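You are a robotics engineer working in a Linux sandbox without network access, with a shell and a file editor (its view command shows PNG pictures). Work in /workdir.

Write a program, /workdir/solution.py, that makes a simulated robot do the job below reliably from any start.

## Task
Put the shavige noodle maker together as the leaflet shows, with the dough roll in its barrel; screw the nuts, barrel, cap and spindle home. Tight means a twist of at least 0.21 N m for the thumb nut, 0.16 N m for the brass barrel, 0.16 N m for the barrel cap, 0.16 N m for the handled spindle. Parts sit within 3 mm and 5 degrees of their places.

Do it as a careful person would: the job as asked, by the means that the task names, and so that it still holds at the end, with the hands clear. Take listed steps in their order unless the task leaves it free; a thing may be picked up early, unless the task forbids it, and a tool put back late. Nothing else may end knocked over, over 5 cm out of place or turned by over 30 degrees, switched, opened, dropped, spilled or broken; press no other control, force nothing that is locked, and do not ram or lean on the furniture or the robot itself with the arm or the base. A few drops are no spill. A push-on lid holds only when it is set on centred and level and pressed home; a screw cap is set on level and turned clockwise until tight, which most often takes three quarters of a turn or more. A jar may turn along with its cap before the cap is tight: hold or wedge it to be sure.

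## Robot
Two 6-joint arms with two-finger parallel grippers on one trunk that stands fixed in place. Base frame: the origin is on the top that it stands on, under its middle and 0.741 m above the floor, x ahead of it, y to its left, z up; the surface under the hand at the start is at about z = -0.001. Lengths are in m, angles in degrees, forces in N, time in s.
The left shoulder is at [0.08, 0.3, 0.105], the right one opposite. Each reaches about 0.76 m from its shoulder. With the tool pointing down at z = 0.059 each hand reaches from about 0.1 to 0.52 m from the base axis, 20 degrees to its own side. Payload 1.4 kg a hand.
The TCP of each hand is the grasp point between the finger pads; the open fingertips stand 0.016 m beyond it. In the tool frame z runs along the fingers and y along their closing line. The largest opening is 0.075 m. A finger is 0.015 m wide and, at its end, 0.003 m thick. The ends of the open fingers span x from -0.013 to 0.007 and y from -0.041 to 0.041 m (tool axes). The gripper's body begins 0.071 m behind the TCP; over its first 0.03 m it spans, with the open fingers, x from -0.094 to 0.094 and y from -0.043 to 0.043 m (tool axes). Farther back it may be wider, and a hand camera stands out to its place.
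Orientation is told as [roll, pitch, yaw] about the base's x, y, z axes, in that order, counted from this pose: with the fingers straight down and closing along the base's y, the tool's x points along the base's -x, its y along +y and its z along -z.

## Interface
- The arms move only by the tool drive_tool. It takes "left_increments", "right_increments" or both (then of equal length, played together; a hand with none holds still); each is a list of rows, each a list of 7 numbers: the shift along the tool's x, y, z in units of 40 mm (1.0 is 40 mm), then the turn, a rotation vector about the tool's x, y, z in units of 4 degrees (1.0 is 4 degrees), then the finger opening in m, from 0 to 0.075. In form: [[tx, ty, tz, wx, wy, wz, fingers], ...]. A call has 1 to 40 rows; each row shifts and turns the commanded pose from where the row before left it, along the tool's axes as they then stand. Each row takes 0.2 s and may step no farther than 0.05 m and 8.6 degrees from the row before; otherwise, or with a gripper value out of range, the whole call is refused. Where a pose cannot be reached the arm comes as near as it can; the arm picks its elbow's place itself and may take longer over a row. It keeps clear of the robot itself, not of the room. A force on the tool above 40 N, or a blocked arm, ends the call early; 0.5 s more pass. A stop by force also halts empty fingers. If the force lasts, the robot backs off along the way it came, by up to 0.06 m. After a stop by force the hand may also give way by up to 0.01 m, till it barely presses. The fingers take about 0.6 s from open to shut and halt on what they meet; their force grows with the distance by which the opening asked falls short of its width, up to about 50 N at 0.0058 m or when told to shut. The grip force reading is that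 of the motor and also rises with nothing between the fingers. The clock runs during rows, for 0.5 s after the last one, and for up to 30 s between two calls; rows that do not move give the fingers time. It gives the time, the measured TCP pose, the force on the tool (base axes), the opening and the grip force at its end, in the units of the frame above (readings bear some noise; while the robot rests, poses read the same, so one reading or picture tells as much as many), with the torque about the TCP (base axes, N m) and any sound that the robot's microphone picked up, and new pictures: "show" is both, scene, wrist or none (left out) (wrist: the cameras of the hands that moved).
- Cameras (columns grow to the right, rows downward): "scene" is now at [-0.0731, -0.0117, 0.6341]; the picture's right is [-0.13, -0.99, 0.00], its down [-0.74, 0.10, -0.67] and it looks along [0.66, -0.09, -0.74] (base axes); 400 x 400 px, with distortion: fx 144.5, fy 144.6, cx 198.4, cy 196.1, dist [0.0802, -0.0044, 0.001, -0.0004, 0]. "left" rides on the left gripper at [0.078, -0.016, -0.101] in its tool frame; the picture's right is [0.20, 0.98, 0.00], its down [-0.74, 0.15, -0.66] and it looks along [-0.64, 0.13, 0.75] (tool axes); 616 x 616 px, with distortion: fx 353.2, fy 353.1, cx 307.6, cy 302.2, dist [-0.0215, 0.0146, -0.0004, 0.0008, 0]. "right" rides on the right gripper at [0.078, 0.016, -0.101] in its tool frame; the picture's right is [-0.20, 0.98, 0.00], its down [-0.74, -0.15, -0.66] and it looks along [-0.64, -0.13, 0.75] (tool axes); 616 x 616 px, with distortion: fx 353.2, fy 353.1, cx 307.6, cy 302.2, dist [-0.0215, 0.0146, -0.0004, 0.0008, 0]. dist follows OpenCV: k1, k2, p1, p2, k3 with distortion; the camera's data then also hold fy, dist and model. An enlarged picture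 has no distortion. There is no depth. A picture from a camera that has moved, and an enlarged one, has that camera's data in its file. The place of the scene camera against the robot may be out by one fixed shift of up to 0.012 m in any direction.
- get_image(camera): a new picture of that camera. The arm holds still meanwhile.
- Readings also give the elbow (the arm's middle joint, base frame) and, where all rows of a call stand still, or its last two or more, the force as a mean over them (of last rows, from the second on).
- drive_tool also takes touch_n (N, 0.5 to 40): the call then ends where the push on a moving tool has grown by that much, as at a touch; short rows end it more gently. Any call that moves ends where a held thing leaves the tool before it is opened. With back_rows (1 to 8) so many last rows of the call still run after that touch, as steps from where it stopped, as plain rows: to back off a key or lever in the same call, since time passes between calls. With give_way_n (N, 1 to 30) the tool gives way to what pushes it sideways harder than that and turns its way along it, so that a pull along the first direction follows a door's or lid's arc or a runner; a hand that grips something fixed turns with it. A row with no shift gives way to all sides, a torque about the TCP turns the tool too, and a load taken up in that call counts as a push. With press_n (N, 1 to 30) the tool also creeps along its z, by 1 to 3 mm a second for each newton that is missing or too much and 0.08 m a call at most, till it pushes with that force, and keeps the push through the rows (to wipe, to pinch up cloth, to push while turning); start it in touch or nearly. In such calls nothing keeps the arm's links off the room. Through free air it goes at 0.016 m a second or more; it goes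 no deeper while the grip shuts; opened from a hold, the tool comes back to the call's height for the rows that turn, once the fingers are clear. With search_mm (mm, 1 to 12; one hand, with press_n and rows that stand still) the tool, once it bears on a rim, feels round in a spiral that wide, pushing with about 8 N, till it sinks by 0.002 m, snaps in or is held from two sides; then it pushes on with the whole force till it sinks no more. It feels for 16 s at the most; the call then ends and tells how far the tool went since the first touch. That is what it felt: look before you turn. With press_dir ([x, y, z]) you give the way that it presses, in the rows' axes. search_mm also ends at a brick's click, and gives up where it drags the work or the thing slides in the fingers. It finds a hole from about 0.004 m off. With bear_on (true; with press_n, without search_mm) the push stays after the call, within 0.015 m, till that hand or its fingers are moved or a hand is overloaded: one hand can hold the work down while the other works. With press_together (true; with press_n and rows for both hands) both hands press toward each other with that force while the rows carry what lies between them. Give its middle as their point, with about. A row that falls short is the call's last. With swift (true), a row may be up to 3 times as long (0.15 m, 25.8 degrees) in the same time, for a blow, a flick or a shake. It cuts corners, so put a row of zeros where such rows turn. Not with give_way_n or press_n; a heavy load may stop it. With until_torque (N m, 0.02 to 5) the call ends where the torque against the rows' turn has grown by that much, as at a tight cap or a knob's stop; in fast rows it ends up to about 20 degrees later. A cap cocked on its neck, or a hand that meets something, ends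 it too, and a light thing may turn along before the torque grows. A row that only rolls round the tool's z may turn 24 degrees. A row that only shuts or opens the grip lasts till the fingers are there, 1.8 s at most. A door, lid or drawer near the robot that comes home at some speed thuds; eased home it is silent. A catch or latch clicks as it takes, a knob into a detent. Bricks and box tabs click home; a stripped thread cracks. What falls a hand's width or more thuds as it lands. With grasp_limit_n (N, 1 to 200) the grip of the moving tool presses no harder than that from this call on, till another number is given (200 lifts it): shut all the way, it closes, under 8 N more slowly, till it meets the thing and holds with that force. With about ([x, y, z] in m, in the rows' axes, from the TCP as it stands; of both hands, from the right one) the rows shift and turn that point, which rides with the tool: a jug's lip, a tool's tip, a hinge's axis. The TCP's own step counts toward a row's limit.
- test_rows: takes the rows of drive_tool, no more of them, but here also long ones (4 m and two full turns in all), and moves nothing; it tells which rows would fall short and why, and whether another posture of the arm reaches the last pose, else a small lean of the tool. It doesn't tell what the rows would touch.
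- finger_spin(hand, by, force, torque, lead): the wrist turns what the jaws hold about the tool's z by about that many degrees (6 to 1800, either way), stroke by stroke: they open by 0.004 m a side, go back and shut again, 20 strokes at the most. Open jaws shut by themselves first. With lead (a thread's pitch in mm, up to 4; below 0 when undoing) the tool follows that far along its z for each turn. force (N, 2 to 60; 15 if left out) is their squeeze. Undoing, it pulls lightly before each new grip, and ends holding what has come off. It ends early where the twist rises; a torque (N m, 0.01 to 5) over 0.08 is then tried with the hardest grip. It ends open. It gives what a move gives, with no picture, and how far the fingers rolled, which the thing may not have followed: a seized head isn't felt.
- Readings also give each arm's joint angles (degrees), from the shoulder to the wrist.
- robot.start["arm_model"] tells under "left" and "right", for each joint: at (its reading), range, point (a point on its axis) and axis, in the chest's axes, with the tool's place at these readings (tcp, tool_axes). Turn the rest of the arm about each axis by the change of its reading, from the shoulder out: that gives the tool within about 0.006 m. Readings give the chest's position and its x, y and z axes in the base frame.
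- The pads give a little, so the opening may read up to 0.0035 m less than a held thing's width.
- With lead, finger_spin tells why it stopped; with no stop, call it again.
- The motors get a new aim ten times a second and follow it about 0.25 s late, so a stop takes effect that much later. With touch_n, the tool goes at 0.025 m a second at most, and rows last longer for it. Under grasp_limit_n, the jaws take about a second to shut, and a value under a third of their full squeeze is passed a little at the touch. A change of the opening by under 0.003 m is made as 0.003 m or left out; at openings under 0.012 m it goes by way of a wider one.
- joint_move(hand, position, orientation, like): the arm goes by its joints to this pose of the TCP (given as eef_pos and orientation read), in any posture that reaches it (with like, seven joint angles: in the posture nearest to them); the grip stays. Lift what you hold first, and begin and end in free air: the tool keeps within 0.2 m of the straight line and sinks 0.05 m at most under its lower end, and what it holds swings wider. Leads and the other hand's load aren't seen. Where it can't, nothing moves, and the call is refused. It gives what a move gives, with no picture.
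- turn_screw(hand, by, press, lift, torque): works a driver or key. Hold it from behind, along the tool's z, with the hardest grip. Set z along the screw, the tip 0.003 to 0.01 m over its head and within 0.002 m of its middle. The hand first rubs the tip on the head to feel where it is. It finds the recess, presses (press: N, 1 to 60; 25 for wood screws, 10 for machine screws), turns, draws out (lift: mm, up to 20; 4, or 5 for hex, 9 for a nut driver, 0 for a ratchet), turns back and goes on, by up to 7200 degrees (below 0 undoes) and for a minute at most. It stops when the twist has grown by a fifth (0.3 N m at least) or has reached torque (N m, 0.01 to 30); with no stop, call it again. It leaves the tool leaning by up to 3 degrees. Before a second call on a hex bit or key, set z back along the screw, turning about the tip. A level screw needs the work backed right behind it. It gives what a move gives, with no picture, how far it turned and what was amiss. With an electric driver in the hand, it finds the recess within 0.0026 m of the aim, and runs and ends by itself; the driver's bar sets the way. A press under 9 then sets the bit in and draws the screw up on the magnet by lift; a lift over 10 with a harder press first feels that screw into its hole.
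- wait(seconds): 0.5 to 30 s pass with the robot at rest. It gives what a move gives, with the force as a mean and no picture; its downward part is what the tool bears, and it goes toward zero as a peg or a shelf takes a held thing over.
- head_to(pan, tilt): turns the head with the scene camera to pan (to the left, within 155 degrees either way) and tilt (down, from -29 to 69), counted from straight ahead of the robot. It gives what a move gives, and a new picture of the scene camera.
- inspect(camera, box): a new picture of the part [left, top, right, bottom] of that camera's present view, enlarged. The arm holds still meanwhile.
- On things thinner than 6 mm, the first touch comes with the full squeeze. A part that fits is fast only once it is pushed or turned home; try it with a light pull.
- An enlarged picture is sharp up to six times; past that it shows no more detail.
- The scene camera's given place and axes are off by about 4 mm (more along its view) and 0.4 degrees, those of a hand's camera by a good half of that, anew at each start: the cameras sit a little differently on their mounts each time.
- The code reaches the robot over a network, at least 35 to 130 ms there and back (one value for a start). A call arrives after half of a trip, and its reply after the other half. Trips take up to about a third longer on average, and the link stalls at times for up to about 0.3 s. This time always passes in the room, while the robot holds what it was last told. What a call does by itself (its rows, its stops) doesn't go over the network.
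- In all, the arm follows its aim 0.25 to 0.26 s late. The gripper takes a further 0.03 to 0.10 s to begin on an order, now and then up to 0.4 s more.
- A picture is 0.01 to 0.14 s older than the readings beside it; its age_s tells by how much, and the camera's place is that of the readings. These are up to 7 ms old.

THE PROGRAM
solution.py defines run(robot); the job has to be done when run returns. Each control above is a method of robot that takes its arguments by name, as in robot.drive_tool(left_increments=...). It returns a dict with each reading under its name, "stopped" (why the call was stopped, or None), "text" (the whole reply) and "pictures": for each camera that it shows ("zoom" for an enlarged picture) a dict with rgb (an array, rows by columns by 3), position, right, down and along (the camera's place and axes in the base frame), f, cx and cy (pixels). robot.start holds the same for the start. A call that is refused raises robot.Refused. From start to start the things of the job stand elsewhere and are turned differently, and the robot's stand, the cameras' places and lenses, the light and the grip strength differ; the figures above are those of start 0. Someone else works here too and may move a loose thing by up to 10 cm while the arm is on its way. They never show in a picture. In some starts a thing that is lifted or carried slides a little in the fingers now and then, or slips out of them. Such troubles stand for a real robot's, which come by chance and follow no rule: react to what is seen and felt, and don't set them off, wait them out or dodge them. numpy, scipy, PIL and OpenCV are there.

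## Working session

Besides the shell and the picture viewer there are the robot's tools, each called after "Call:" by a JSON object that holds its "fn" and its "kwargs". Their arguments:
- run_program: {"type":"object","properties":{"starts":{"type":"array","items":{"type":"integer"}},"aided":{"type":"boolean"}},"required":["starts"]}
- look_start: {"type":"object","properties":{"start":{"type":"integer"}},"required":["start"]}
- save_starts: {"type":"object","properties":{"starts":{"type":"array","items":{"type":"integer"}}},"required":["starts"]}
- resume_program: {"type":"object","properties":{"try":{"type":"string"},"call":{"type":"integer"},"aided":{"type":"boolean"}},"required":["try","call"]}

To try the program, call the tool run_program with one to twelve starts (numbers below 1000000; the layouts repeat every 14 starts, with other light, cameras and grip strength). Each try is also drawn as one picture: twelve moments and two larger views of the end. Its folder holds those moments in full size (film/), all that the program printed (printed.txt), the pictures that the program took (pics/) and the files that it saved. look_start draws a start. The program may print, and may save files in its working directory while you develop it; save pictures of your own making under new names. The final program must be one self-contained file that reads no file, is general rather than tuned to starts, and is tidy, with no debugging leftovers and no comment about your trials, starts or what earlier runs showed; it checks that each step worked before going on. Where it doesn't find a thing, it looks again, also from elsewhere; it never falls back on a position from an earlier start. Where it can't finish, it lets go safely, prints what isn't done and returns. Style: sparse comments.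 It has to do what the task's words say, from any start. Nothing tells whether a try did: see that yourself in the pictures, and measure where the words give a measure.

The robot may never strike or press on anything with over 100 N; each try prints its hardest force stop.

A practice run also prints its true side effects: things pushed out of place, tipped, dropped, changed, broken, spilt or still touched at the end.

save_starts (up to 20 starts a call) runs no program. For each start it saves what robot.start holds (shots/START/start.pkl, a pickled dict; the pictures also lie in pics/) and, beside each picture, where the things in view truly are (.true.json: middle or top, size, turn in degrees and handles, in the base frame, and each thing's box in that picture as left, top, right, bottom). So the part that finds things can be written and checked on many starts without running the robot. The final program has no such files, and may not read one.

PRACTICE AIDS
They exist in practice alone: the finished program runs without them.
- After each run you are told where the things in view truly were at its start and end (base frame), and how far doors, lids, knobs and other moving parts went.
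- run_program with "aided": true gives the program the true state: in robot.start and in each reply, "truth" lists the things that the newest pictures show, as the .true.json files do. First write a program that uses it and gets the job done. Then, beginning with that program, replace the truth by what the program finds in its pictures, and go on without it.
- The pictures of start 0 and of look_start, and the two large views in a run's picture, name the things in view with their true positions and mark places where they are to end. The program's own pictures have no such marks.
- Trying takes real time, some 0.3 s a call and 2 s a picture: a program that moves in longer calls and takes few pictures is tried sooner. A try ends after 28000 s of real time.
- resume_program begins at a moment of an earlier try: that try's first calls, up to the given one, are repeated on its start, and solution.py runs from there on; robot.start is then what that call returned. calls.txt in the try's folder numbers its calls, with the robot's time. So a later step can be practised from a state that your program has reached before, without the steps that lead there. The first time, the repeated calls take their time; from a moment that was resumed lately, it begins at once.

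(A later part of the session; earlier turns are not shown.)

```bash
cd /workdir && cat dev/a_geom.py dev/b_solids.py dev/c_shapes.py dev/d_vision.py
```

```text
import copy

import cv2
import numpy as np
from scipy import ndimage
from scipy.optimize import least_squares, linear_sum_assignment
from scipy.spatial import ConvexHull
from scipy.spatial.transform import Rotation

MM = 0.001
DEG = np.pi / 180
TWIST = np.array([MM, MM, MM, DEG, DEG, DEG])
X, Y, Z = np.eye(3)
DOWN = np.diag([-1.0, 1.0, -1.0])
norm = np.linalg.norm


class Trouble(Exception):
    """A step did not work out."""


class Blocked(Trouble):
    """A move was not begun, for want of a way."""


def unit(v):
    return v / np.maximum(norm(v, axis=-1, keepdims=True), 1e-12)


def rot(vector):
    return Rotation.from_rotvec(np.reshape(vector, (-1, 3))).as_matrix().reshape(np.shape(vector) + (3,))


def rotvec(matrix):
    return Rotation.from_matrix(matrix).as_rotvec()


def frame(p=(0, 0, 0), R=np.eye(3)):
    p, R = np.asarray(p, float), np.asarray(R, float)
    T = np.zeros(np.broadcast_shapes(p.shape[:-1], R.shape[:-2]) + (4, 4))
    T[..., :3, :3], T[..., :3, 3], T[..., 3, 3] = R, p, 1
    return T


def inv(T):
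    return np.linalg.inv(T)


def apply(T, points):
    return np.asarray(points) @ T[:3, :3].T + T[:3, 3]


def shifted(T, by):
    return frame(by) @ T


def nudged(T, twist):
    """T shifted and turned about its own origin, both along the outer axes."""
    return frame(T[:3, 3] + twist[:3], rot(twist[3:]) @ T[:3, :3])


def gap(T, U):
    """The twist that takes T to U."""
    return np.r_[U[:3, 3] - T[:3, 3], rotvec(U[:3, :3] @ T[:3, :3].T)]


def turned(T, point, vector):
    return frame(point, rot(vector)) @ frame(-np.asarray(point)) @ T


def swing(a, b):
    """The shortest rotation vector from direction a to direction b."""
    axis = np.cross(a, b)
    return unit(axis) * np.arctan2(norm(axis), np.dot(a, b))


def heading(v):
    return np.arctan2(v[1], v[0])


def wrap(angle, period=2 * np.pi):
    return (angle + period / 2) % period - period / 2


def grip_axes(yaw, lean):
    """Tool axes with a level closing line and the fingers leaning towards the heading yaw."""
    return rot(np.multiply.outer(yaw, Z)) @ rot(np.multiply.outer(-lean, Y)) @ DOWN
from a_geom import *


class Turned:
    """A solid of revolution. Profile rows: radius and height in mm, and how well that rim shows."""

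    def __init__(self, profile, at=np.eye(4), flank=1.0):
        profile = np.array(profile, float)
        self.r, self.z, self.weight = profile[:, 0] * MM, profile[:, 1] * MM, profile[:, 2]
        self.dr, self.dz = np.roll(self.r, -1) - self.r, np.roll(self.z, -1) - self.z
        self.normal = unit(np.c_[self.dz, -self.dr])
        self.at, self.back, self.flank = at, inv(at), flank
        self.middle = Z * (self.z.max() + self.z.min()) / 2
        self.reach = np.hypot(self.r.max(), np.ptp(self.z) / 2)

    def ring(self, r, z, angle):
        r, z, angle = np.broadcast_arrays(r, z, angle)
        return apply(self.at, np.c_[r * np.cos(angle), r * np.sin(angle), z])

    def edges(self, eye, step):
        """Rows of point, tangent and weight along the rims and flanks."""
        eye, rows = apply(self.back, eye), [np.zeros((0, 7))]
        lift = 2e-5 * unit(self.normal + np.roll(self.normal, 1, 0))
        for k in np.flatnonzero(self.weight):
            n = int(np.clip(2 * np.pi * self.r[k] / step, 10, 160))
            angle = np.arange(n) * 2 * np.pi / n
            along = np.c_[-np.sin(angle), np.cos(angle), 0 * angle] @ self.at[:3, :3].T
            rows.append(np.c_[self.ring(self.r[k] + lift[k, 0], self.z[k] + lift[k, 1], angle), along,
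                              np.full(n, self.weight[k])])
        for k in np.flatnonzero((self.dz > 2.5 * MM) & (self.flank > 0)):
            nr, nz = self.normal[k]
            cos = (nr * self.r[k] - nz * (eye[2] - self.z[k])) / (nr * np.hypot(*eye[:2]) + 1e-12)
            if abs(cos) < 1:
                n = max(2, int(self.dz[k] * np.hypot(*eye[:2]) / norm(eye) / step))
                s = (np.arange(n) + 0.5) / n
                for sign in (-1, 1):
                    p = self.ring(self.r[k] + s * self.dr[k] + 2e-5, self.z[k] + s * self.dz[k],
                                  heading(eye) + sign * np.arccos(cos))
                    rows.append(np.c_[p, np.tile(unit(p[-1] - p[0]), (n, 1)), np.full(n, self.flank)])
        return np.vstack(rows)

    def hides(self, eye, points):
        p = apply(self.back, points)
        d = apply(self.back, eye) - p
        hidden = norm(np.cross(p - self.middle, unit(d)), axis=1) < self.reach
        p, d = p[hidden].T[..., None], d[hidden].T[..., None]
        flat = self.dz == 0
        with np.errstate(all="ignore"):
            t = (self.z[flat] - p[2]) / d[2]
            s = (np.hypot(p[0] + t * d[0], p[1] + t * d[1]) - self.r[flat]) / self.dr[flat]
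            hit = ((t > 0) & (t < 1) & (s >= 0) & (s <= 1)).any(1)
            z, dz, slope = self.z[~flat], self.dz[~flat], self.dr[~flat] / self.dz[~flat]
            r, dr = self.r[~flat] + slope * (p[2] - z), slope * d[2]
            a, b = d[0] ** 2 + d[1] ** 2 - dr ** 2, p[0] * d[0] + p[1] * d[1] - r * dr
            root = np.sqrt(b ** 2 - a * (p[0] ** 2 + p[1] ** 2 - r ** 2))
            for t in ((root - b) / a, (-root - b) / a):
                s = (p[2] + t * d[2] - z) / dz
                hit |= ((t > 0) & (t < 1) & (s >= 0) & (s <= 1)).any(1)
        hidden[hidden] = hit
        return hidden

    def skin(self, step):
        rings = []
        for r, z, dr, dz, out in zip(self.r, self.z, self.dr, self.dz, 1e-4 * self.normal):
            n = int(np.ceil(np.hypot(dr, dz) / step)) if r + dr / 2 > 0 else 0
            for s in (np.arange(n) + 0.5) / max(n, 1):
                m = max(4, int(2 * np.pi * (r + s * dr) / step))
                rings.append(self.ring(r + s * dr + out[0], z + s * dz + out[1], np.arange(m) * 2 * np.pi / m))
        return np.vstack(rings)

    def distance(self, points):
        p = apply(self.back, points)
        r, z = np.hypot(p[..., :1], p[..., 1:2]) - self.r, p[..., 2:] - self.z
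        s = np.clip((r * self.dr + z * self.dz) / (self.dr ** 2 + self.dz ** 2), 0, 1)
        crossings = ((z >= 0) != (z >= self.dz)) & ((r * self.dz - z * self.dr) * self.dz < 0)
        return np.hypot(r - s * self.dr, z - s * self.dz).min(-1) * (1 - 2 * (crossings.sum(-1) % 2))


class Block:
    """A convex solid from its corners in mm; lines name the pairs of corners whose edges show."""

    def __init__(self, corners, at=np.eye(4), lines=()):
        self.corners = apply(at, np.array(corners, float) * MM)
        hull = ConvexHull(self.corners)
        self.planes, self.faces, self.lines = np.unique(hull.equations.round(7), axis=0), hull.simplices, lines

    def edges(self, eye, step):
        rows = [np.zeros((0, 7))]
        for line in self.lines:
            a, b = self.corners[list(line)]
            n = max(2, int(norm(b - a) / step))
            p = a + np.outer((np.arange(n) + 0.5) / n, b - a)
            rows.append(np.c_[p + 2e-3 * (p - self.corners.mean(0)), np.tile(unit(b - a), (n, 1)), np.ones(n)])
        return np.vstack(rows)

    def hides(self, eye, points):
        near, far = points @ self.planes[:, :3].T + self.planes[:, 3], self.planes @ np.r_[eye, 1]
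        t = near / np.where(near == far, 1e-12, near - far)
        enter, leave = np.where(near > 0, t, 0).max(1), np.where(far > 0, t, 1).min(1)
        return (enter < leave) & ~((near > 0) & (far > 0)).any(1)

    def skin(self, step):
        points = [self.corners]
        for a, b, c in self.corners[self.faces]:
            n = int(max(norm(b - a), norm(c - a), norm(c - b)) / step) + 1
            i, j = np.triu_indices(n + 1)
            points.append(a + np.outer(i / n, b - a) + np.outer(1 - j / n, c - a))
        points = np.vstack(points)
        return points[np.unique(np.round(points / step), axis=0, return_index=True)[1]]

    def distance(self, points):
        return (points @ self.planes[:, :3].T + self.planes[:, 3]).max(-1)


class Group:
    """Solids set at a pose within a larger body."""

    def __init__(self, solids, at):
        self.solids, self.at, self.back = solids, at, inv(at)

    def edges(self, eye, step):
        rows = np.vstack([s.edges(apply(self.back, eye), step) for s in self.solids])
        return np.c_[apply(self.at, rows[:, :3]), rows[:, 3:6] @ self.at[:3, :3].T, rows[:, 6]]

    def hides(self, eye, points):
        return hidden([(self.solids, self.at)], eye, points)


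def box(xs, ys, zs):
    return [(x, y, z) for x in xs for y in ys for z in zs]


def hidden(bodies, eye, points):
    """Which points lie behind one of the bodies, given as (solids, pose)."""
    mask = np.zeros(len(points), bool)
    for solids, pose in bodies:
        back = inv(pose)
        local_eye, local = apply(back, eye), apply(back, points)
        for solid in solids:
            mask[~mask] = solid.hides(local_eye, local[~mask])
    return mask
from b_solids import *

THIRDS = [frame(R=rot(Z * a * DEG)) for a in (0, 120, 240)]
STUDS = [T @ frame((0.066, 0, 0)) for T in THIRDS]
ACROSS = frame((0, 0, 0.0665), rot(Y * np.pi / 2))
SHAPES = {
    "base": [Turned([(0, 0, 0), (84, 0, 0), (85, 1.3, .4), (85, 10, 1), (83, 12, .5), (0, 12, 0)]),
             Turned([(32.1, 12.1, .4), (36.8, 12.1, .3), (36.8, 15.3, 0), (36.2, 16, .5), (33.6, 16, .5),
                     (32.1, 14.4, .5)], flank=0)]
    + [Turned([(0, 12.1, 0), (4, 12.1, .5), (4, 77.5, 0), (0, 77.5, 0)], T, .7) for T in STUDS]
    + [Turned([(0, 77.5, 0), (4, 77.5, 3), (4, 93, 0), (3, 95, 3), (0, 95, 0)], T, 3) for T in STUDS],
    "cup": [Turned([(0, 0, 0), (29.5, 0, 0), (31, 1.6, .5), (31, 29.2, .4), (30.4, 30, 1), (29, 30, .5),
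                    (28.3, 29.2, .4), (28.3, 2.7, 0), (0, 2.7, 0)], flank=.3)],
    "leg": [Turned([(4.65, 0, 0), (11.4, 0, 0), (12, 0.6, 1), (12, 59.3, .5), (11.4, 60, .5), (6.15, 60, .5),
                    (4.65, 58.5, 1)])],
    "collar": [Turned([(18, 0, 0), (29.7, 0.3, 1), (29.7, 8, 1), (24.6, 8, 0), (24.6, 19, .3), (24, 20, .5),
                       (22.4, 20, .3), (21.2, 19, .5), (21.2, 16, 0), (18, 16, .5)])]
    + [Turned([(4.8, 0.3, .5), (13, 0.3, 1), (13, 7.4, 1), (12.4, 8, 0), (5.4, 8, 0), (4.8, 7.4, 2)], T) for T in STUDS]
    + [Block(box((28, 57), (-8.8, 8.8), (0.3, 7.2)), T, [(0, 4), (1, 5), (2, 6), (3, 7)]) for T in THIRDS],
    "nut": [Turned([(4.4, 0, 0), (9, 0, 0), (9, 5, 0), (13.8, 5.5, .3), (13.8, 15.2, .2), (13.27, 16, 1), (4.85, 16, .6),
                    (4.4, 15.4, .6)], flank=.2)],
    "sieve": [Turned([(0, 0, 0), (19.5, 0, 0), (20.5, 1, .4), (20.5, 12, 1), (17.5, 12, .5), (17.5, 3, 0), (0, 3, 0)],
                     flank=.2)],
    "barrel": [Turned([(26, 0, .5), (29.3, 0.2, 1), (29.3, 12.3, .5), (28.6, 12.5, 0), (28.6, 15.2, 0), (27.9, 16, .5),
                       (24.5, 16.1, .5), (24.5, 74.5, 0), (24, 75, 1), (22.5, 75, .5), (21.5, 74, 1),
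                       (21.5, 12, 0), (26, 12, 0)])],
    "dough": [Turned([(0, 0, 0), (15, 0, 0), (18, 3, 1), (19, 6.4, 0), (19, 32.4, 0), (18, 36, 1), (0, 36, 0)])],
    "piston": [Turned([(0, 0, 0), (19, 0, 0), (20.5, 1.5, 1), (20.5, 13, 1), (19.5, 14, .5), (0, 14, 0)]),
               Turned([(0, 14, 0), (7, 14, 0), (7, 24.5, 1), (6, 25.5, 1), (0, 25.5, 0)], flank=.2)],
    "cap": [Turned([(26, 0, .5), (29.3, 0.7, 1), (29.3, 20.5, .4), (28.9, 21, 0), (28.9, 24.2, .6), (28.2, 25, 1),
                    (12, 25, .2), (12, 40.2, .6), (11.3, 41, 1), (8, 41, .5), (6.65, 39.3, 1), (6.65, 21, 0),
                    (26, 21, 0)])],
    "holder": [Turned([(0, 0, 0), (25.75, 0.5, 1), (25.75, 35, 1), (24.75, 36, 0), (7.75, 36, .5), (6.75, 35, 1),
                       (6.75, 6, 0), (0, 6, 0)])],
    "spindle": [Turned([(0, -52, 0), (5, -52, 1), (7.5, -48.75, 0), (8.3, -31, 0), (7, -10, 0), (7, 10, 0), (8.3, 31, 0),
                        (7.5, 48.75, 0), (5, 52, 1), (0, 52, 0)], ACROSS),
                Turned([(0, 0, 0), (5, 0, 1), (6, 1, 0), (6, 56.5, 0), (10, 56.5, 1), (10, 75, .5), (8, 77, .5),
                        (0, 77, 0)], flank=.7)],
    "saucer": [Turned([(0, 0, 0), (40, 0, .3), (40, 4, 1), (0, 4, 0)], flank=0)],
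    "plate": [Block(box((-42, 42), (-107, 107), (-10, 4))), Block(box((-36, 36), (-100, 100), (0, 20)))],
}
from c_shapes import *


class View:
    """An undistorted picture, the pose of its camera and the bodies that may stand in the way."""

    BINS = 12

    def __init__(self, rgb, f, centre, pose, screens=(), valid=None):
        self.rgb, self.f, self.centre, self.pose = rgb, f, np.array(centre, float), pose
        self.screens = list(screens)
        self.valid = np.ones(rgb.shape[:2], bool) if valid is None else valid
        smooth = cv2.GaussianBlur(np.sqrt(rgb.astype(np.float32) + 8), (0, 0), 0.8)
        self.gx, self.gy = (cv2.Scharr(smooth, cv2.CV_32F, k, 1 - k) / 32 for k in (1, 0))
        self.grain = max(0.03, np.median(norm(self.gx[::3, ::3], axis=2)[self.valid[::3, ::3]]))
        self.maps = {}

    def behind(self, screens):
        twin = copy.copy(self)
        twin.screens = self.screens + screens
        return twin

    def project(self, points):
        c = (points - self.pose[:3, 3]) @ self.pose[:3, :3]
        return c[..., :2] / np.maximum(c[..., 2:], 1e-4) * self.f + self.centre

    def on_plane(self, pixels, z):
        x = (np.asarray(pixels, float) - self.centre) / self.f
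        rays = np.concatenate([x, np.ones_like(x[..., :1])], -1) @ self.pose[:3, :3].T
        return self.pose[:3, 3] + rays * (z - self.pose[2, 3]) / rays[..., 2:]

    def sees(self, points):
        u, v = np.round(self.project(points)).astype(int).T
        seen = (u > 2) & (v > 2) & (u < self.valid.shape[1] - 3) & (v < self.valid.shape[0] - 3)
        seen[seen] = self.valid[v[seen], u[seen]]
        seen[seen] = ~hidden(self.screens, self.pose[:3, 3], points[seen])
        return seen

    def edge_maps(self, cell):
        """For each direction, how near an edge of that direction is, on a grid of cell pixels."""
        if cell not in self.maps:
            xx, yy, xy = (cv2.GaussianBlur(cv2.transform(a * b, np.ones((1, 3))), (0, 0), 0.7) for a, b in
                          ((self.gx, self.gx), (self.gy, self.gy), (self.gx, self.gy)))
            power, angle = cv2.cartToPolar(xx - yy, 2 * xy)
            strength, maps = power / (power + float(4.5 * self.grain) ** 2), []
            for k in range(self.BINS):
                m = strength * np.exp(4 * np.cos(angle - 2 * np.pi * k / self.BINS) - 4)
                m = cv2.dilate(m, np.ones((cell | 1, cell | 1)))[::cell, ::cell]
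                maps.append(np.pad(cv2.GaussianBlur(m, (0, 0), 0.8), 1))
            self.maps[cell] = np.array(maps)
        return self.maps[cell]

    def edges_across(self, pixels, normals, reach):
        """Offsets and strengths of the edges met along each normal."""
        steps = np.arange(-reach - 1, reach + 2)
        where = (pixels[:, None] + steps[:, None] * normals[:, None]).astype(np.float32)
        gx, gy = (cv2.remap(g, where, None, cv2.INTER_LINEAR) for g in (self.gx, self.gy))
        nx, ny = normals.T[..., None, None]
        across, along = norm(gx * nx + gy * ny, axis=2), norm(gy * nx - gx * ny, axis=2)
        a, b, c = across[:, :-2], across[:, 1:-1], across[:, 2:]
        power = np.maximum(b ** 2 - 4 * along[:, 1:-1] ** 2, 0) * (b > a) * (b >= c)
        offsets = steps[1:-1] + np.clip((c - a) / np.maximum(4 * b - 2 * a - 2 * c, 1e-6), -0.5, 0.5)
        return offsets, power / (power + (3 * self.grain) ** 2)


class Outline:
    """The edges of a body as one view should show them."""

    def __init__(self, solids, pose, view, spacing=5):
        eye = view.pose[:3, 3]
        local_eye = apply(inv(pose), eye)
        rows = np.vstack([s.edges(local_eye, spacing * norm(local_eye) / view.f) for s in solids])
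        rows = rows[~hidden([(solids, np.eye(4))], local_eye, rows[:, :3])]
        self.whole = rows[:, 6].sum()
        rows = rows[view.sees(apply(pose, rows[:, :3]))]
        self.points, self.weights = apply(pose, rows[:, :3]), rows[:, 6]
        self.pixels = view.project(self.points)
        along = view.project(self.points + 1e-5 * rows[:, 3:6] @ pose[:3, :3].T) - self.pixels
        self.normals = unit(along[:, ::-1] * [1, -1])
        self.bins = np.round(heading(self.normals.T) / np.pi * View.BINS).astype(int) % View.BINS
        moves = [*np.eye(3)] + [np.cross(axis, self.points - pose[:3, 3]) for axis in np.eye(3)]
        self.flow = np.stack([(view.project(self.points + 1e-6 * m) - self.pixels) / 1e-6 for m in moves], -1)


class Fit:
    """A body's pose pulled onto the edges in some views.

    score is the share of its unhidden edges that the pictures show, seen the share that is unhidden,
    and info the inverse covariance that the pictures give for a twist of the pose.
    """

    def __init__(self, solids, pose, prior, views, widths=(4, 1.6, 0.8), start=None):
        self.pose = pose if start is None else start
        self.score, self.seen, self.info = 0.0, 0.0, np.zeros((6, 6))
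        stiffness = inv(prior + 1e-12 * np.eye(6))
        for width in widths:
            lines = [(Outline(solids, self.pose, v), v) for v in views]
            whole = sum(o.whole for o, _ in lines)
            lines = [(o, v) for o, v in lines if len(o.weights) > 5]
            if not lines:
                self.score = self.seen = 0.0
                return
            found = [v.edges_across(o.pixels, o.normals, int(3 * width) + 2) for o, v in lines]
            offsets, strengths = (np.vstack(column) for column in zip(*found))
            slope = np.vstack([np.einsum("nk,nkj->nj", o.normals, o.flow) for o, _ in lines])
            weights = np.concatenate([o.weights for o, _ in lines])
            trust = min(1.0, 60 / weights.sum())
            away, twist = gap(pose, self.pose), np.zeros(6)
            for sigma in np.maximum(width * np.array([1, 1, 0.85, 0.7, 0.6, 0.5, 0.5]), 0.7):
                misses = offsets - (slope @ twist)[:, None]
                likely = strengths * np.exp(-0.5 * (misses / sigma) ** 2)
                total = likely.sum(1)
                pull = weights * trust / (total + 0.15) / max(sigma / 1.4, 0.7) ** 2
                self.info = slope.T @ (slope * (pull * total)[:, None])
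                push = slope.T @ (pull * (likely * misses).sum(1)) - stiffness @ (away + twist)
                twist = twist + np.linalg.solve(self.info + stiffness, push)
            self.pose = nudged(self.pose, twist)
            misses = offsets - (slope @ twist)[:, None]
            self.score = np.average((strengths * np.exp(-0.5 * (misses / 1.3) ** 2)).max(1), weights=weights)
            self.seen = weights.sum() / whole


def spread(shift, turn):
    """A covariance from deviations in mm and degrees, one for all axes or one for each."""
    return np.diag(np.r_[np.ones(3) * shift * MM, np.ones(3) * turn * DEG] ** 2)


def slide(solids, pose, prior, view, cell, keep):
    """The best places for a body's outline when it is slid over the picture, as (score, pose)."""
    line = Outline(solids, pose, view, 3 + cell)
    if len(line.weights) < 8:
        return []
    pick = slice(None, None, len(line.weights) // 260 + 1)
    flow = np.average(line.flow, 0, line.weights)
    scatter = flow @ prior @ flow.T + np.eye(2)
    limit = np.minimum(3 * np.sqrt(np.diag(scatter)), 300) // cell + 1
    grid = cell * np.stack(np.meshgrid(*(np.arange(-n, n + 1) for n in limit)), -1)
    far = np.einsum("...i,ij,...j", grid, inv(scatter), grid)
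    gain, near = prior @ flow.T @ inv(scatter), far < 10
    maps = view.edge_maps(cell)
    where = (line.pixels[pick, :, None] + line.flow[pick] @ gain @ grid[near].T) / cell + 1.5
    u, v = (np.clip(where[:, k], 0, maps.shape[2 - k] - 1).astype(int) for k in (0, 1))
    score = np.zeros(far.shape)
    score[near] = np.average(maps[line.bins[pick, None], v, u], 0, line.weights[pick]) * (1 - 0.008 * far[near])
    peaks = np.argwhere((score == ndimage.maximum_filter(score, 5)) & (score > 0.75 * score.max()))
    peaks = sorted(map(tuple, peaks), key=lambda at: -score[at])[:keep]
    return [(score[at], nudged(pose, gain @ grid[at])) for at in peaks]


def locate(solids, guesses, prior, views, cell=4, keep=3):
    """The best fit of a body near any of the guessed poses."""
    starts = [(score, guess, start) for guess in guesses
              for score, start in slide(solids, guess, prior, views[0], cell, keep)]
    starts = sorted(starts, key=lambda s: -s[0])[:keep] or [(0, guesses[0], guesses[0])]
    widths = (1.2 * cell, 0.6 * cell, 1.4, 0.8)
    return max((Fit(solids, guess, prior, views, widths, start) for _, guess, start in starts),
               key=lambda fit: fit.score)


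def shake(solids, fit, prior, view):
    """Better a fit that may have caught on wrong edges, by random jumps of some pixels in all its freedoms."""
    rng = np.random.default_rng(0)
    for reach in (20, 10, 14, 7):
        line = Outline(solids, fit.pose, view, 10)
        if len(line.weights) < 8:
            break
        slope, shares = np.einsum("nk,nkj->nj", line.normals, line.flow), line.weights / line.weights.sum()
        stiffness = slope.T @ (slope * shares[:, None]) * 6 / reach ** 2 + inv(prior + 1e-12 * np.eye(6))
        jumps = rng.normal(size=(4000, 6)) @ inv(np.linalg.cholesky(stiffness))
        strengths = view.edges_across(line.pixels, line.normals, 4 * reach)[1]
        strengths = ndimage.gaussian_filter1d(ndimage.maximum_filter1d(strengths, reach // 2 | 1), reach / 6)
        steps = np.clip(slope @ jumps.T + 4 * reach + 0.5, 0, 8 * reach).astype(int)
        best = np.argsort(shares @ np.take_along_axis(strengths, steps, 1))[-4:]
        fit = max([fit] + [Fit(solids, nudged(fit.pose, jump), prior, [view], (reach / 3, reach / 5, 1.4, 0.8))
                           for jump in jumps[best]], key=lambda f: f.score)
    return fit
```

```bash
cd /workdir && cat dev/e_chain.py dev/f_body.py dev/g_arm.py dev/h_bench.py
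```

```text
from d_vision import *


class Chain:
    """Kinematics of one arm: a yaw joint, three parallel pitch joints, a side tilt and a roll."""

    NEUTRAL = np.array([0, 0, 90, 0, 90, 0]) * DEG
    USED = [0, 1, 3, 4, 5, 6]
    FLEX = np.array([0, 1.7, 1.0, 4.6, 13, 0]) * DEG

    def __init__(self, model, chest):
        self.stand = np.eye(4)
        self.points = np.array(model["point"])[self.USED] + chest
        self.axes = unit(np.array(model["axis"])[self.USED])
        self.limits = np.array(model["range"])[self.USED] * DEG
        self.zero = np.array(model["at"])[self.USED] * DEG
        self.home = frame(np.add(model["tcp"], chest), rot(rotvec(np.array(model["tool_axes"]).T)))
        links = self.links(self.NEUTRAL)
        self.points = np.array([apply(L, p) for L, p in zip(links, self.points)])
        self.axes = np.round([L[:3, :3] @ a for L, a in zip(links, self.axes)])
        self.home = links[-1] @ self.home
        self.zero = self.NEUTRAL
        self.wrist = np.array([self.points[4, 0], self.points[0, 1], self.points[5, 2]])

    def links(self, q):
        T, links = self.stand, []
        for j, (point, axis) in enumerate(zip(self.points, self.axes)):
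            R = rot(np.multiply.outer(q[..., j] - self.zero[j], axis))
            T = T @ frame(point - R @ point, R)
            links.append(T)
        return np.stack(links, -3)

    def forward(self, q):
        return self.links(q)[..., -1, :, :] @ self.home

    def inverse(self, T):
        """Joint angles for tool poses, elbow up; nan where out of reach."""
        G = inv(self.stand) @ T @ inv(self.home)
        R = G[..., :3, :3]
        w = R @ self.wrist + G[..., :3, 3] - self.points[0]
        yaw = np.arctan2(w[..., 1], w[..., 0])
        R = rot(np.multiply.outer(-yaw, Z)) @ R
        pitch = np.arctan2(-R[..., 2, 0], R[..., 0, 0])
        side = np.arcsin(np.clip(R[..., 1, 0], -1, 1))
        roll = np.arctan2(-R[..., 1, 2], R[..., 1, 1])
        foot, upper, fore, hand = np.diff(np.vstack([self.points[:4], self.wrist]) @ [1, 0, -1j])
        span = np.hypot(w[..., 0], w[..., 1]) - 1j * w[..., 2] - foot - hand * np.exp(1j * pitch)
        cos = (abs(span) ** 2 - abs(upper) ** 2 - abs(fore) ** 2) / (2 * abs(upper * fore))
        elbow = np.arccos(np.clip(cos, -1, 1)) - np.angle(fore / upper)
        shoulder = np.angle(span / (upper + fore * np.exp(1j * elbow)))
        q = np.stack([yaw, shoulder, elbow, wrap(pitch - shoulder - elbow), side, roll], -1)
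        return np.where((abs(cos) < 1)[..., None], q * self.axes.sum(1) + self.zero, np.nan)

    def raised(self, q, height):
        """The posture with the tool that much higher, by shoulder and elbow alone."""
        goal, steps = self.forward(q)[:3, 3] + height * Z, np.eye(6)[1:3]
        for _ in range(4):
            here, *there = self.forward(np.vstack([q, q + 1e-6 * steps]))[:, :3, 3]
            effect = (there - here) / 1e-6
            q = q + np.linalg.solve(effect @ effect.T + 1e-3 * np.eye(2), effect @ (goal - here)) @ steps
        return q

    def droop(self, q):
        """How far the hand's weight bends each joint beyond its reading."""
        links = self.links(q)[..., :3, :]
        points = np.einsum("...jab,jb->...ja", links[..., :3], self.points) + links[..., 3]
        axes = np.einsum("...jab,jb->...ja", links[..., :3], self.axes)
        return self.FLEX * (np.cross(Z, points[..., 5:, :] - points) * axes).sum(-1)

    def margin(self, q):
        """How far the nearest joint is from the end of its range."""
        return np.nan_to_num(np.minimum(q - self.limits[:, 0], self.limits[:, 1] - q), nan=-1.0).min(-1)
from e_chain import *


def finger(side):
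    tip = [(5.8, 0, 16), (5.8, 2.5, 16), (-4.7, 0, 16), (-4.7, 2.5, 16)]
    knee = [(5.9, 0, -10.7), (5.9, 7.5, -10.7), (-17.6, 0, 1.2), (-17.6, 6, 1.2)]
    root = [(12, 5.7, -52), (6.1, 24.6, -52), (-77, 5.7, -52), (-77, 19.7, -52)]
    pieces = [(tip + knee, [(0, 1), (0, 2), (1, 5), (2, 6)]), (knee + root, [(2, 6)]),
              (box((-91, 12), (5, 33), (-68, -52)), [])]
    return [Block(np.multiply(corners, (1, side, 1)), lines=lines) for corners, lines in pieces]


def beads(a, b, radius, count):
    return np.c_[np.linspace(a, b, count), np.full(count, radius)]


def dots(solids, steps):
    return np.vstack([np.insert(s.skin(step * MM), 3, step * MM / 6, 1) for s, step in zip(solids, steps)])


OPEN = 0.075
TIP = 0.012 * Z
FINGERS = {side: finger(side) for side in (-1, 1)}
PALM = [Block(box((-91, 9), (-46, 46), (-80, -60))), Block(box((-100, -12), (-32, 32), (-190, -80)))]
FINGER_DOTS = {side: dots(FINGERS[side], (6, 11, 16)) for side in FINGERS}
PALM_DOTS = dots(PALM[:1], (16,))
POLE = np.vstack([beads((0, 0, 0.02), (0, 0, 0.08), 0.062, 3), beads((0, 0, 0.1), (-0.02, 0, 0.6), 0.04, 14)])


def gripper(tool, width):
    return [(FINGERS[side], tool @ frame(Y * side * width / 2)) for side in FINGERS] + [(PALM, tool)]


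def carried(poses, balls):
    """Balls (x, y, z, radius) as they lie for each of the poses."""
    centres = balls[:, :3] @ np.swapaxes(poses[..., :3, :3], -1, -2) + poses[..., None, :3, 3]
    return np.concatenate([centres, np.broadcast_to(balls[:, 3:], centres.shape[:-1] + (1,))], -1)


def apart(a, b):
    """The least distance between two sets of balls."""
    p, q = a[..., :3], np.swapaxes(b[..., :3], -1, -2)
    squares = (p ** 2).sum(-1, keepdims=True) + (q ** 2).sum(-2, keepdims=True) - 2 * p @ q
    return (np.sqrt(np.maximum(squares, 0)) - a[..., 3:] - b[..., None, :, 3]).min((-1, -2))


class Hull:
    """The room that one arm takes up, as balls."""

    def __init__(self, chain, camera):
        self.chain = chain
        foot, shoulder, elbow, wrist, side, roll = chain.points
        self.links = [np.vstack([beads(foot * (1, 1, 0.2), foot, 0.042, 3), beads(shoulder, shoulder, 0.052, 1)]),
                      beads(shoulder, elbow, 0.04, 9),
                      np.vstack([beads(elbow, elbow + 0.06 * Z, 0.046, 3), beads(elbow + 0.06 * Z, wrist, 0.036, 9)]),
                      beads(wrist + 0.03 * X, side + 0.03 * Z, 0.043, 3),
                      beads(chain.wrist, roll + 0.03 * X, 0.036, 3)]
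        self.lens = np.vstack([beads(camera + (0.01, 0, -0.011), camera, 0.021, 1),
                               beads(camera, (-0.02, 0, -0.115), 0.009, 7),
                               beads((-0.086, 0, -0.09), (-0.086, 0, -0.105), 0.022, 2)])

    def hand(self, width):
        fingers = [FINGER_DOTS[side] + (0, side * width / 2, 0, 0) for side in FINGERS]
        return np.vstack(fingers + [PALM_DOTS, self.lens])

    def balls(self, q, hand):
        """The balls of each link and, last, those of the hand."""
        links = self.chain.links(q)
        poses = [links[..., k, :, :] for k in range(5)] + [links[..., 5, :, :] @ self.chain.home]
        return [carried(pose, balls) for pose, balls in zip(poses, self.links + [hand])]
from f_body import *


def camera_pose(picture):
    return frame(picture["position"], rot(rotvec(np.array([picture[k] for k in ("right", "down", "along")]).T)))


def line(start, end, count=6):
    return np.array([nudged(start, s * gap(start, end)) for s in np.linspace(0, 1, count + 1)[1:]])


class Arm:
    """One arm. Angles and poses are true ones: the readings plus the offsets that the cameras found."""

    FRICTION = np.array([0.24, 0.55, 0.45, 0.55, 0.45, 0.36]) * DEG
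    PLAY = np.array([0.14, 0.035, 0.025, 0.035, 0.03, 0.05]) * DEG
    JITTER = 0.18 * DEG

    def __init__(self, robot, side):
        start = robot.start
        self.robot, self.side, self.lens = robot, side, start["pictures"][side]
        self.chain = Chain(start["arm_model"][side], start["chest position"])
        self.offsets, self.links, self.load, self.ready = np.zeros(6), None, None, True
        self.read(start)
        self.mount = self.given_mount = inv(self.chain.forward(self.motors)) @ camera_pose(self.lens)
        self.hull = Hull(self.chain, self.mount[:3, 3])
        self.opening, self.gape, self.aim, self.adrift = min(self.width, OPEN), 0.0, self.motors, True
        self.friction, self.bias = self.FRICTION, np.zeros(6)

    @property
    def q(self):
        return self.links + self.offsets + self.sag

    @property
    def tool(self):
        return self.chain.forward(self.q)

    def within(self, q):
        return np.clip(q, *(self.chain.limits + np.array([2, -2]) * DEG).T + self.offsets)

    def note(self, reading):
        self.motors = self.chain.inverse(self.chain.stand @ reading)
        self.links = np.clip(self.motors if self.links is None else self.links,
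                             self.motors - self.PLAY, self.motors + self.PLAY)
        self.sag = self.chain.droop(self.links)

    def read(self, reply):
        axes = Rotation.from_euler("xyz", reply[self.side + "_orientation"], degrees=True).as_matrix() @ DOWN
        self.note(frame(reply[self.side + "_eef_pos"], axes))
        self.width, self.angles = reply[self.side + "_width"], reply[self.side + "_joint angles"]
        self.force = np.array(reply[self.side + "_contact_force"])
        self.torque = np.array(reply[self.side + "_ft_torque"])

    def regain_aim(self):
        """A stop, or the other arm's joint move, shifts the commanded pose; a joint move on the spot sets it anew."""
        pose = inv(self.chain.stand) @ self.chain.forward(self.motors)
        angles = Rotation.from_matrix(pose[:3, :3] @ DOWN).as_euler("xyz", degrees=True)
        try:
            reply = self.robot.joint_move(hand=self.side, position=pose[:3, 3].tolist(), orientation=angles.tolist(),
                                          like=list(self.angles))
        except self.robot.Refused:
            return
        self.aim, self.adrift = self.motors, bool(reply["stopped"])
        self.read(reply)

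    def send(self, aims, **options):
        """Command these motor angles, one for each row; tells whether a rise in torque ended the move."""
        poses = self.chain.forward(np.vstack([self.aim, aims]))
        steps = inv(poses[:-1]) @ poses[1:]
        rows = np.c_[steps[:, :3, 3] / 0.04, rotvec(steps[:, :3, :3]) / (4 * DEG), np.full(len(aims), self.opening)]
        for first in range(0, len(rows), 40):
            reply = self.robot.drive_tool(**{self.side + "_increments": rows[first:first + 40].tolist()}, **options)
            self.read(reply)
            if reply["stopped"]:
                self.aim, self.adrift = self.motors, True
                if "torque grew" in reply["stopped"]:
                    return True
                if "left the tool" in reply["stopped"]:
                    self.unload()
                raise Trouble(reply["stopped"])
        self.aim = aims[-1]
        return False

    def follow(self, path, pace=1.0, free=True, **options):
        """Go through the joint angles of path, leading each joint by its friction."""
        path = np.vstack([self.q, path])
        if self.chain.margin(path[1:] - self.offsets).min() < 0:
            raise Trouble("a pose is out of reach")
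        dense = np.vstack([path[:1]] + [np.linspace(a, b, 9)[1:] for a, b in zip(path, path[1:])])
        poses = self.chain.forward(dense)
        steps = inv(poses[:-1]) @ poses[1:]
        effort = np.maximum(norm(steps[:, :3, 3], axis=1) / 0.036, norm(rotvec(steps[:, :3, :3]), axis=1) / (7 * DEG))
        done = np.r_[0, np.cumsum(effort + 1e-9)] / pace
        count = int(done[-1] + 0.8 * min(done[-1], 1.25)) + 1
        shares = np.minimum(1, 0.5 + np.minimum(np.arange(count), np.arange(count)[::-1]))
        marks = np.r_[0, np.cumsum(shares)] / shares.sum() * done[-1]
        way = np.array([np.interp(marks, done, column) for column in dense.T]).T
        way -= self.offsets + self.chain.droop(way)
        lead, aims = np.zeros(6), []
        for before, after in zip(way, way[1:]):
            lead = np.clip(lead + (after - before) / (0.25 * DEG), -1, 1)
            aim = after + self.bias + lead * (self.friction + self.PLAY)
            aims += self.rows_to(aims[-1] if aims else self.aim, aim, 3 if "swift" in options else 1)
        stopped = self.send(aims, **options)
        if free and abs(self.aim - self.motors).max() > 6 * DEG:
            self.aim, self.adrift = self.motors, True
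            raise Trouble("the %s arm did not get where it was sent" % self.side)
        if free and pace < 0.6:
            self.learn(lead)
        return stopped

    def rows_to(self, start, end, stride=1):
        twist = gap(self.chain.forward(start), self.chain.forward(end)) / stride
        return list(np.linspace(start, end, int(max(norm(twist[:3]) / 0.048, norm(twist[3:]) / (8.4 * DEG))) + 2)[1:])

    def learn(self, lead):
        """Keep track of how far friction and a load hold the joints off their command."""
        surprise = (abs(lead) == 1) * (self.aim - self.motors - self.bias - lead * self.friction)
        self.friction = np.clip(self.friction + 0.08 * lead * surprise, 0.5 * self.FRICTION, 1.6 * self.FRICTION)
        if self.load:
            self.bias = self.bias + 0.3 * surprise

    def straight(self, pose, pace=1.0, free=True, **options):
        return self.follow(self.chain.inverse(line(self.tool, pose)), pace, free, **options)

    def nudge(self, pose, twist, tolerance, free=True):
        """Move a pose that rides with the tool by a small twist, with as few joints as that takes."""
        ride = inv(self.tool) @ pose
        effect = np.array([gap(pose, T @ ride) for T in self.chain.forward(self.q + 1e-6 * np.eye(6))]).T
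        effect, wanted = effect / 1e-6 / tolerance[:, None], twist / tolerance
        used = effect * (np.arange(1, 64)[:, None, None] >> np.arange(6) & 1)
        squares = np.swapaxes(used, 1, 2) @ used
        moves = np.linalg.solve(squares + np.eye(6) / (10 * DEG) ** 2, (wanted @ used)[..., None])
        cost = (((used @ moves)[..., 0] - wanted) ** 2).sum(1) + np.einsum("nii", squares) * (0.6 * self.JITTER) ** 2
        move = moves[cost.argmin(), :, 0]
        way = np.sign(move)
        strain = np.clip(way * (self.aim - self.motors - self.bias), 0.85 * self.friction,
                         (5 if free else 1.6) * self.friction)
        slack = way * self.PLAY - abs(way) * (self.motors - self.links)
        self.send(self.rows_to(self.aim, self.motors + self.bias + move + slack + way * strain))
        if free:
            self.learn(way)

    def open(self, width):
        self.opening, self.gape = min(width, OPEN), 0.0
        self.send([self.aim])

    def shut(self, force):
        self.opening, self.gape = 0.0, max(self.opening, self.gape)
        self.send([self.aim], grasp_limit_n=force)

    def unload(self):
        part, self.load, self.bias = self.load, None, np.zeros(6)
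        if part:
            part.pose, part.solids = self.tool @ part.grip, SHAPES[part.kind]
from g_arm import *


class Thing:
    def __init__(self, kind, pose):
        self.kind, self.solids, self.pose = kind, SHAPES[kind], pose
        self.skin, self.sure = SKINS[kind], True
        self.middle = (self.skin.max(0) + self.skin.min(0)) / 2 * Z
        self.reach = norm(self.skin - self.middle, axis=1).max()

    @property
    def centre(self):
        return apply(self.pose, self.middle)


SKINS = {kind: np.vstack([s.skin(6 * MM) for s in solids]) for kind, solids in SHAPES.items()}
HULLS = {kind: [p[ConvexHull(p).vertices] for p in (s.skin(3 * MM) for s in solids)] for kind, solids in SHAPES.items()}
PERIODS = {"base": 120, "collar": 120, "spindle": 180}


class Bench:
    """What is known of the table and the things on it, and the ways of the arms among them."""

    FAR = 0.03
    CELL = 0.008

    def __init__(self, robot):
        self.robot, self.table = robot, 0.0
        self.arms = [Arm(robot, side) for side in ("left", "right")]
        self.plates = [Thing("plate", frame(arm.chain.points[0] * (1, 1, 0))) for arm in self.arms]
        self.things, self.clutter, self.corner = list(self.plates), np.ones((2, 2, 2)), np.zeros(3)
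        self.lens, self.scene_fix = robot.start["pictures"]["scene"], np.eye(4)

    def other(self, arm):
        return self.arms[arm is self.arms[0]]

    def room(self, balls, skip=()):
        """For each set of balls, how far it keeps from the things, counted up to FAR."""
        flat, owner = balls.reshape(-1, 4), np.repeat(np.arange(len(balls)), balls.shape[1])
        room = ndimage.map_coordinates(self.clutter, (flat[:, :3] - self.corner).T / self.CELL, order=1, mode="nearest")
        room, low, high = (room - flat[:, 3]).reshape(len(balls), -1).min(1, initial=self.FAR), flat.min(0), flat.max(0)
        for thing in self.things:
            centre, reach = thing.centre, thing.reach + self.FAR
            if thing in skip or norm(np.clip(centre, low[:3], high[:3]) - centre) > reach + high[3]:
                continue
            near = np.flatnonzero(abs(flat[:, 2] - centre[2]) < reach + flat[:, 3])
            near = near[norm(flat[near, :3] - centre, axis=1) < reach + flat[near, 3]]
            local = apply(inv(thing.pose), flat[near, :3]) + Z * 0.006 * (thing.kind == "saucer")
            for solid in thing.solids:
                np.minimum.at(room, owner[near], solid.distance(local) - flat[near, 3])
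        return room

    def clearance(self, arm, q, hand, skip=(), alone=False):
        """For each row of joint angles, the least distance to anything; the fingertips may come closer to the table."""
        result, other = np.full(len(q), -1.0), self.other(arm)
        fixed = [POLE] + other.hull.balls(other.q, other.hull.hand(other.width)[::-9])[:1 if alone else 6]
        reached = np.flatnonzero(arm.chain.margin(q - arm.offsets) > 1.5 * DEG)
        for rows in np.array_split(reached, len(reached) // 64 + 1) if len(reached) else ():
            links = arm.hull.balls(q[rows], hand)
            balls = np.concatenate(links[2:], 1)
            outer = np.concatenate(links[3:5] + [links[5][:, hand[:, 3] > 2 * MM], links[5][:, ::12]], 1)
            heights = balls[..., 2] - balls[..., 3] - self.table
            heights[:, -len(hand):] += 0.006 * (norm(hand[:, :3], axis=1) < 0.05)
            result[rows] = np.min([self.room(balls, skip), heights.min(1),
                                   apart(outer, np.concatenate(links[:2], 1)) + 0.004,
                                   apart(np.concatenate([links[2], outer], 1), np.vstack(fixed)) + 0.004], 0)
        return result

    def hand(self, arm):
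        """The balls of a hand with what it holds."""
        balls = arm.hull.hand(arm.width if arm.load else arm.opening)
        if arm.load:
            balls = np.vstack([balls, np.insert(apply(arm.load.grip, arm.load.skin[::3]), 3, 2 * MM, 1)])
        return balls

    def route(self, arm, goal):
        """Joint angles to pass on the way to goal, keeping well clear but for the two ends."""
        hand, skip = self.hand(arm), [arm.load]
        if arm.chain.margin(goal - arm.offsets) < 1.5 * DEG:
            raise Blocked("a pose is out of reach")
        ends = np.array([arm.within(arm.q), goal])
        places, slack = arm.chain.forward(ends)[:, :3, 3], self.clearance(arm, ends, hand, skip)

        def passable(q):
            points = arm.chain.forward(q)[:, :3, 3]
            away = norm(points[:, None] - places, axis=2)
            good = points[:, 2] > np.minimum(self.table + 0.11, (places[:, 2] - 0.02 + 0.6 * away).min(1))
            need = np.minimum(0.022, (slack - 0.003 + 0.15 * away).min(1))
            good[good] = self.clearance(arm, q[good], hand, skip) >= need[good]
            return good

        def joined(a, b):
            way = np.linspace(a, b, int(norm((b - a) * [1, 1, 1, .6, .6, .4]) / (2.5 * DEG)) + 2)
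            return passable(way[3::7]).all() and passable(way).all()

        if joined(*ends):
            return ends[1:]
        trees, rng = [[ends[:1]], [ends[1:]]], np.random.default_rng(0)
        vias = np.array([arm.chain.raised(q, height) for height in (0.04, 0.1, 0.18) for q in ends])
        for scale in (10, 20, 30, 45, 60, 60):
            vias = vias[passable(vias) & (abs(arm.chain.inverse(arm.chain.forward(vias)) - vias).max(1) < 1e-3)]
            for via in vias[:14]:
                ways = [next((np.vstack([way, via]) for way in sorted(tree, key=lambda w: norm(w[-1] - via))[:4]
                              if joined(way[-1], via)), None) for tree in trees]
                if all(way is not None for way in ways):
                    way = [*ways[0], *ways[1][-2::-1]]
                    for k in range(len(way) - 2, 0, -1):
                        if len(way) > 3 and joined(way[k - 1], way[k + 1]):
                            del way[k]
                    return way[1:]
                for tree, way in zip(trees, ways):
                    tree += [] if way is None else [way]
            vias = np.linspace(*ends, 80) + rng.normal(0, scale * DEG, (80, 6)) * [.6, 1, 1, 1, .5, .5]
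            vias = vias[norm(vias[:, None] - ends, axis=2).sum(1).argsort()]
        raise Blocked("no clear way for the %s arm" % arm.side)

    def travel(self, arm, goal):
        for _ in range(2):
            if arm.adrift:
                arm.regain_aim()
            self.other(arm).adrift = True
            arm.follow(self.route(arm, goal))
            arm.adrift = norm(gap(arm.tool, arm.chain.forward(goal))[:3]) > 6 * MM
            self.log("arrived", gap(arm.tool, arm.chain.forward(goal)) / TWIST, "ADRIFT" * int(arm.adrift))
            if not arm.adrift:
                break

    def escape(self, arm, tool, least=5):
        """Joint angles, a centimetre apart, that lead from a tool pose out into the open."""
        start, back, options = arm.chain.inverse(tool), -tool[:3, 2], []
        if np.isnan(start).any():
            raise Trouble("a pose is out of reach")
        for direction in (Z, unit(Z + back), back, unit(back * (1, 1, 0.1))):
            way = [start]
            for _ in range(12):
                q = arm.chain.inverse(shifted(arm.chain.forward(way[-1]), 0.01 * direction))
                reached = arm.chain.margin(q - arm.offsets) > 3 * DEG
                way.append(q if reached else arm.within(arm.chain.raised(way[-1], 0.01)))
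            room = self.clearance(arm, np.array(way), self.hand(arm), [arm.load])
            end = least + np.minimum(room[least:], 0.012).argmax()
            loss = np.maximum(min(room[0], 0.004) - room[:end + 1], 0).sum() + 0.2 * max(0.012 - room[end], 0)
            options.append((loss, way[:end + 1]))
            if loss < 0.5 * MM:
                break
        return min(options, key=lambda option: option[0])[1]

    def close_in(self, arm, tool, least=5):
        way = self.escape(arm, tool, least)
        if abs(way[-1] - arm.q).max() > 6 * DEG:
            self.travel(arm, way[-1])
        arm.follow(way[::-1], 0.45)

    def withdraw(self, arm):
        arm.follow(self.escape(arm, arm.tool)[1:], 0.5)

    def camera(self, arm):
        return arm.tool @ arm.mount if arm else self.scene_fix @ camera_pose(self.lens)

    def raw_pixels(self, arm, points):
        lens, c = arm.lens if arm else self.lens, apply(inv(self.camera(arm)), points)
        x = np.clip(c[:, :2] / np.maximum(c[:, 2:], 0.01), -2, 2)
        r2 = (x ** 2).sum(1, keepdims=True)
        return x * (1 + lens["dist"][0] * r2 + lens["dist"][1] * r2 ** 2) * lens["f"] + [lens["cx"], lens["cy"]]

    def look(self, arm, points):
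        """An enlarged view of the points, by the camera of that arm or, for None, the scene camera."""
        size = len((arm.lens if arm else self.lens)["rgb"])
        u = np.clip(self.raw_pixels(arm, points), 0, size)
        half = max(np.ptp(u, axis=0).max() / 2, size / 12)
        middle = np.clip((u.max(0) + u.min(0)) / 2, half, size - half)
        corners = [int(round(v)) for v in np.r_[middle - half, middle + half]]
        picture = self.robot.inspect(camera=arm.side if arm else "scene", box=corners)["pictures"]["zoom"]
        if arm:
            arm.note(camera_pose(picture) @ inv(arm.given_mount))
        pose = self.camera(arm) if arm else self.scene_fix @ camera_pose(picture)
        return View(picture["rgb"], picture["f"], (picture["cx"], picture["cy"]), pose,
                    gripper(arm.tool, arm.width) if arm else [])
```

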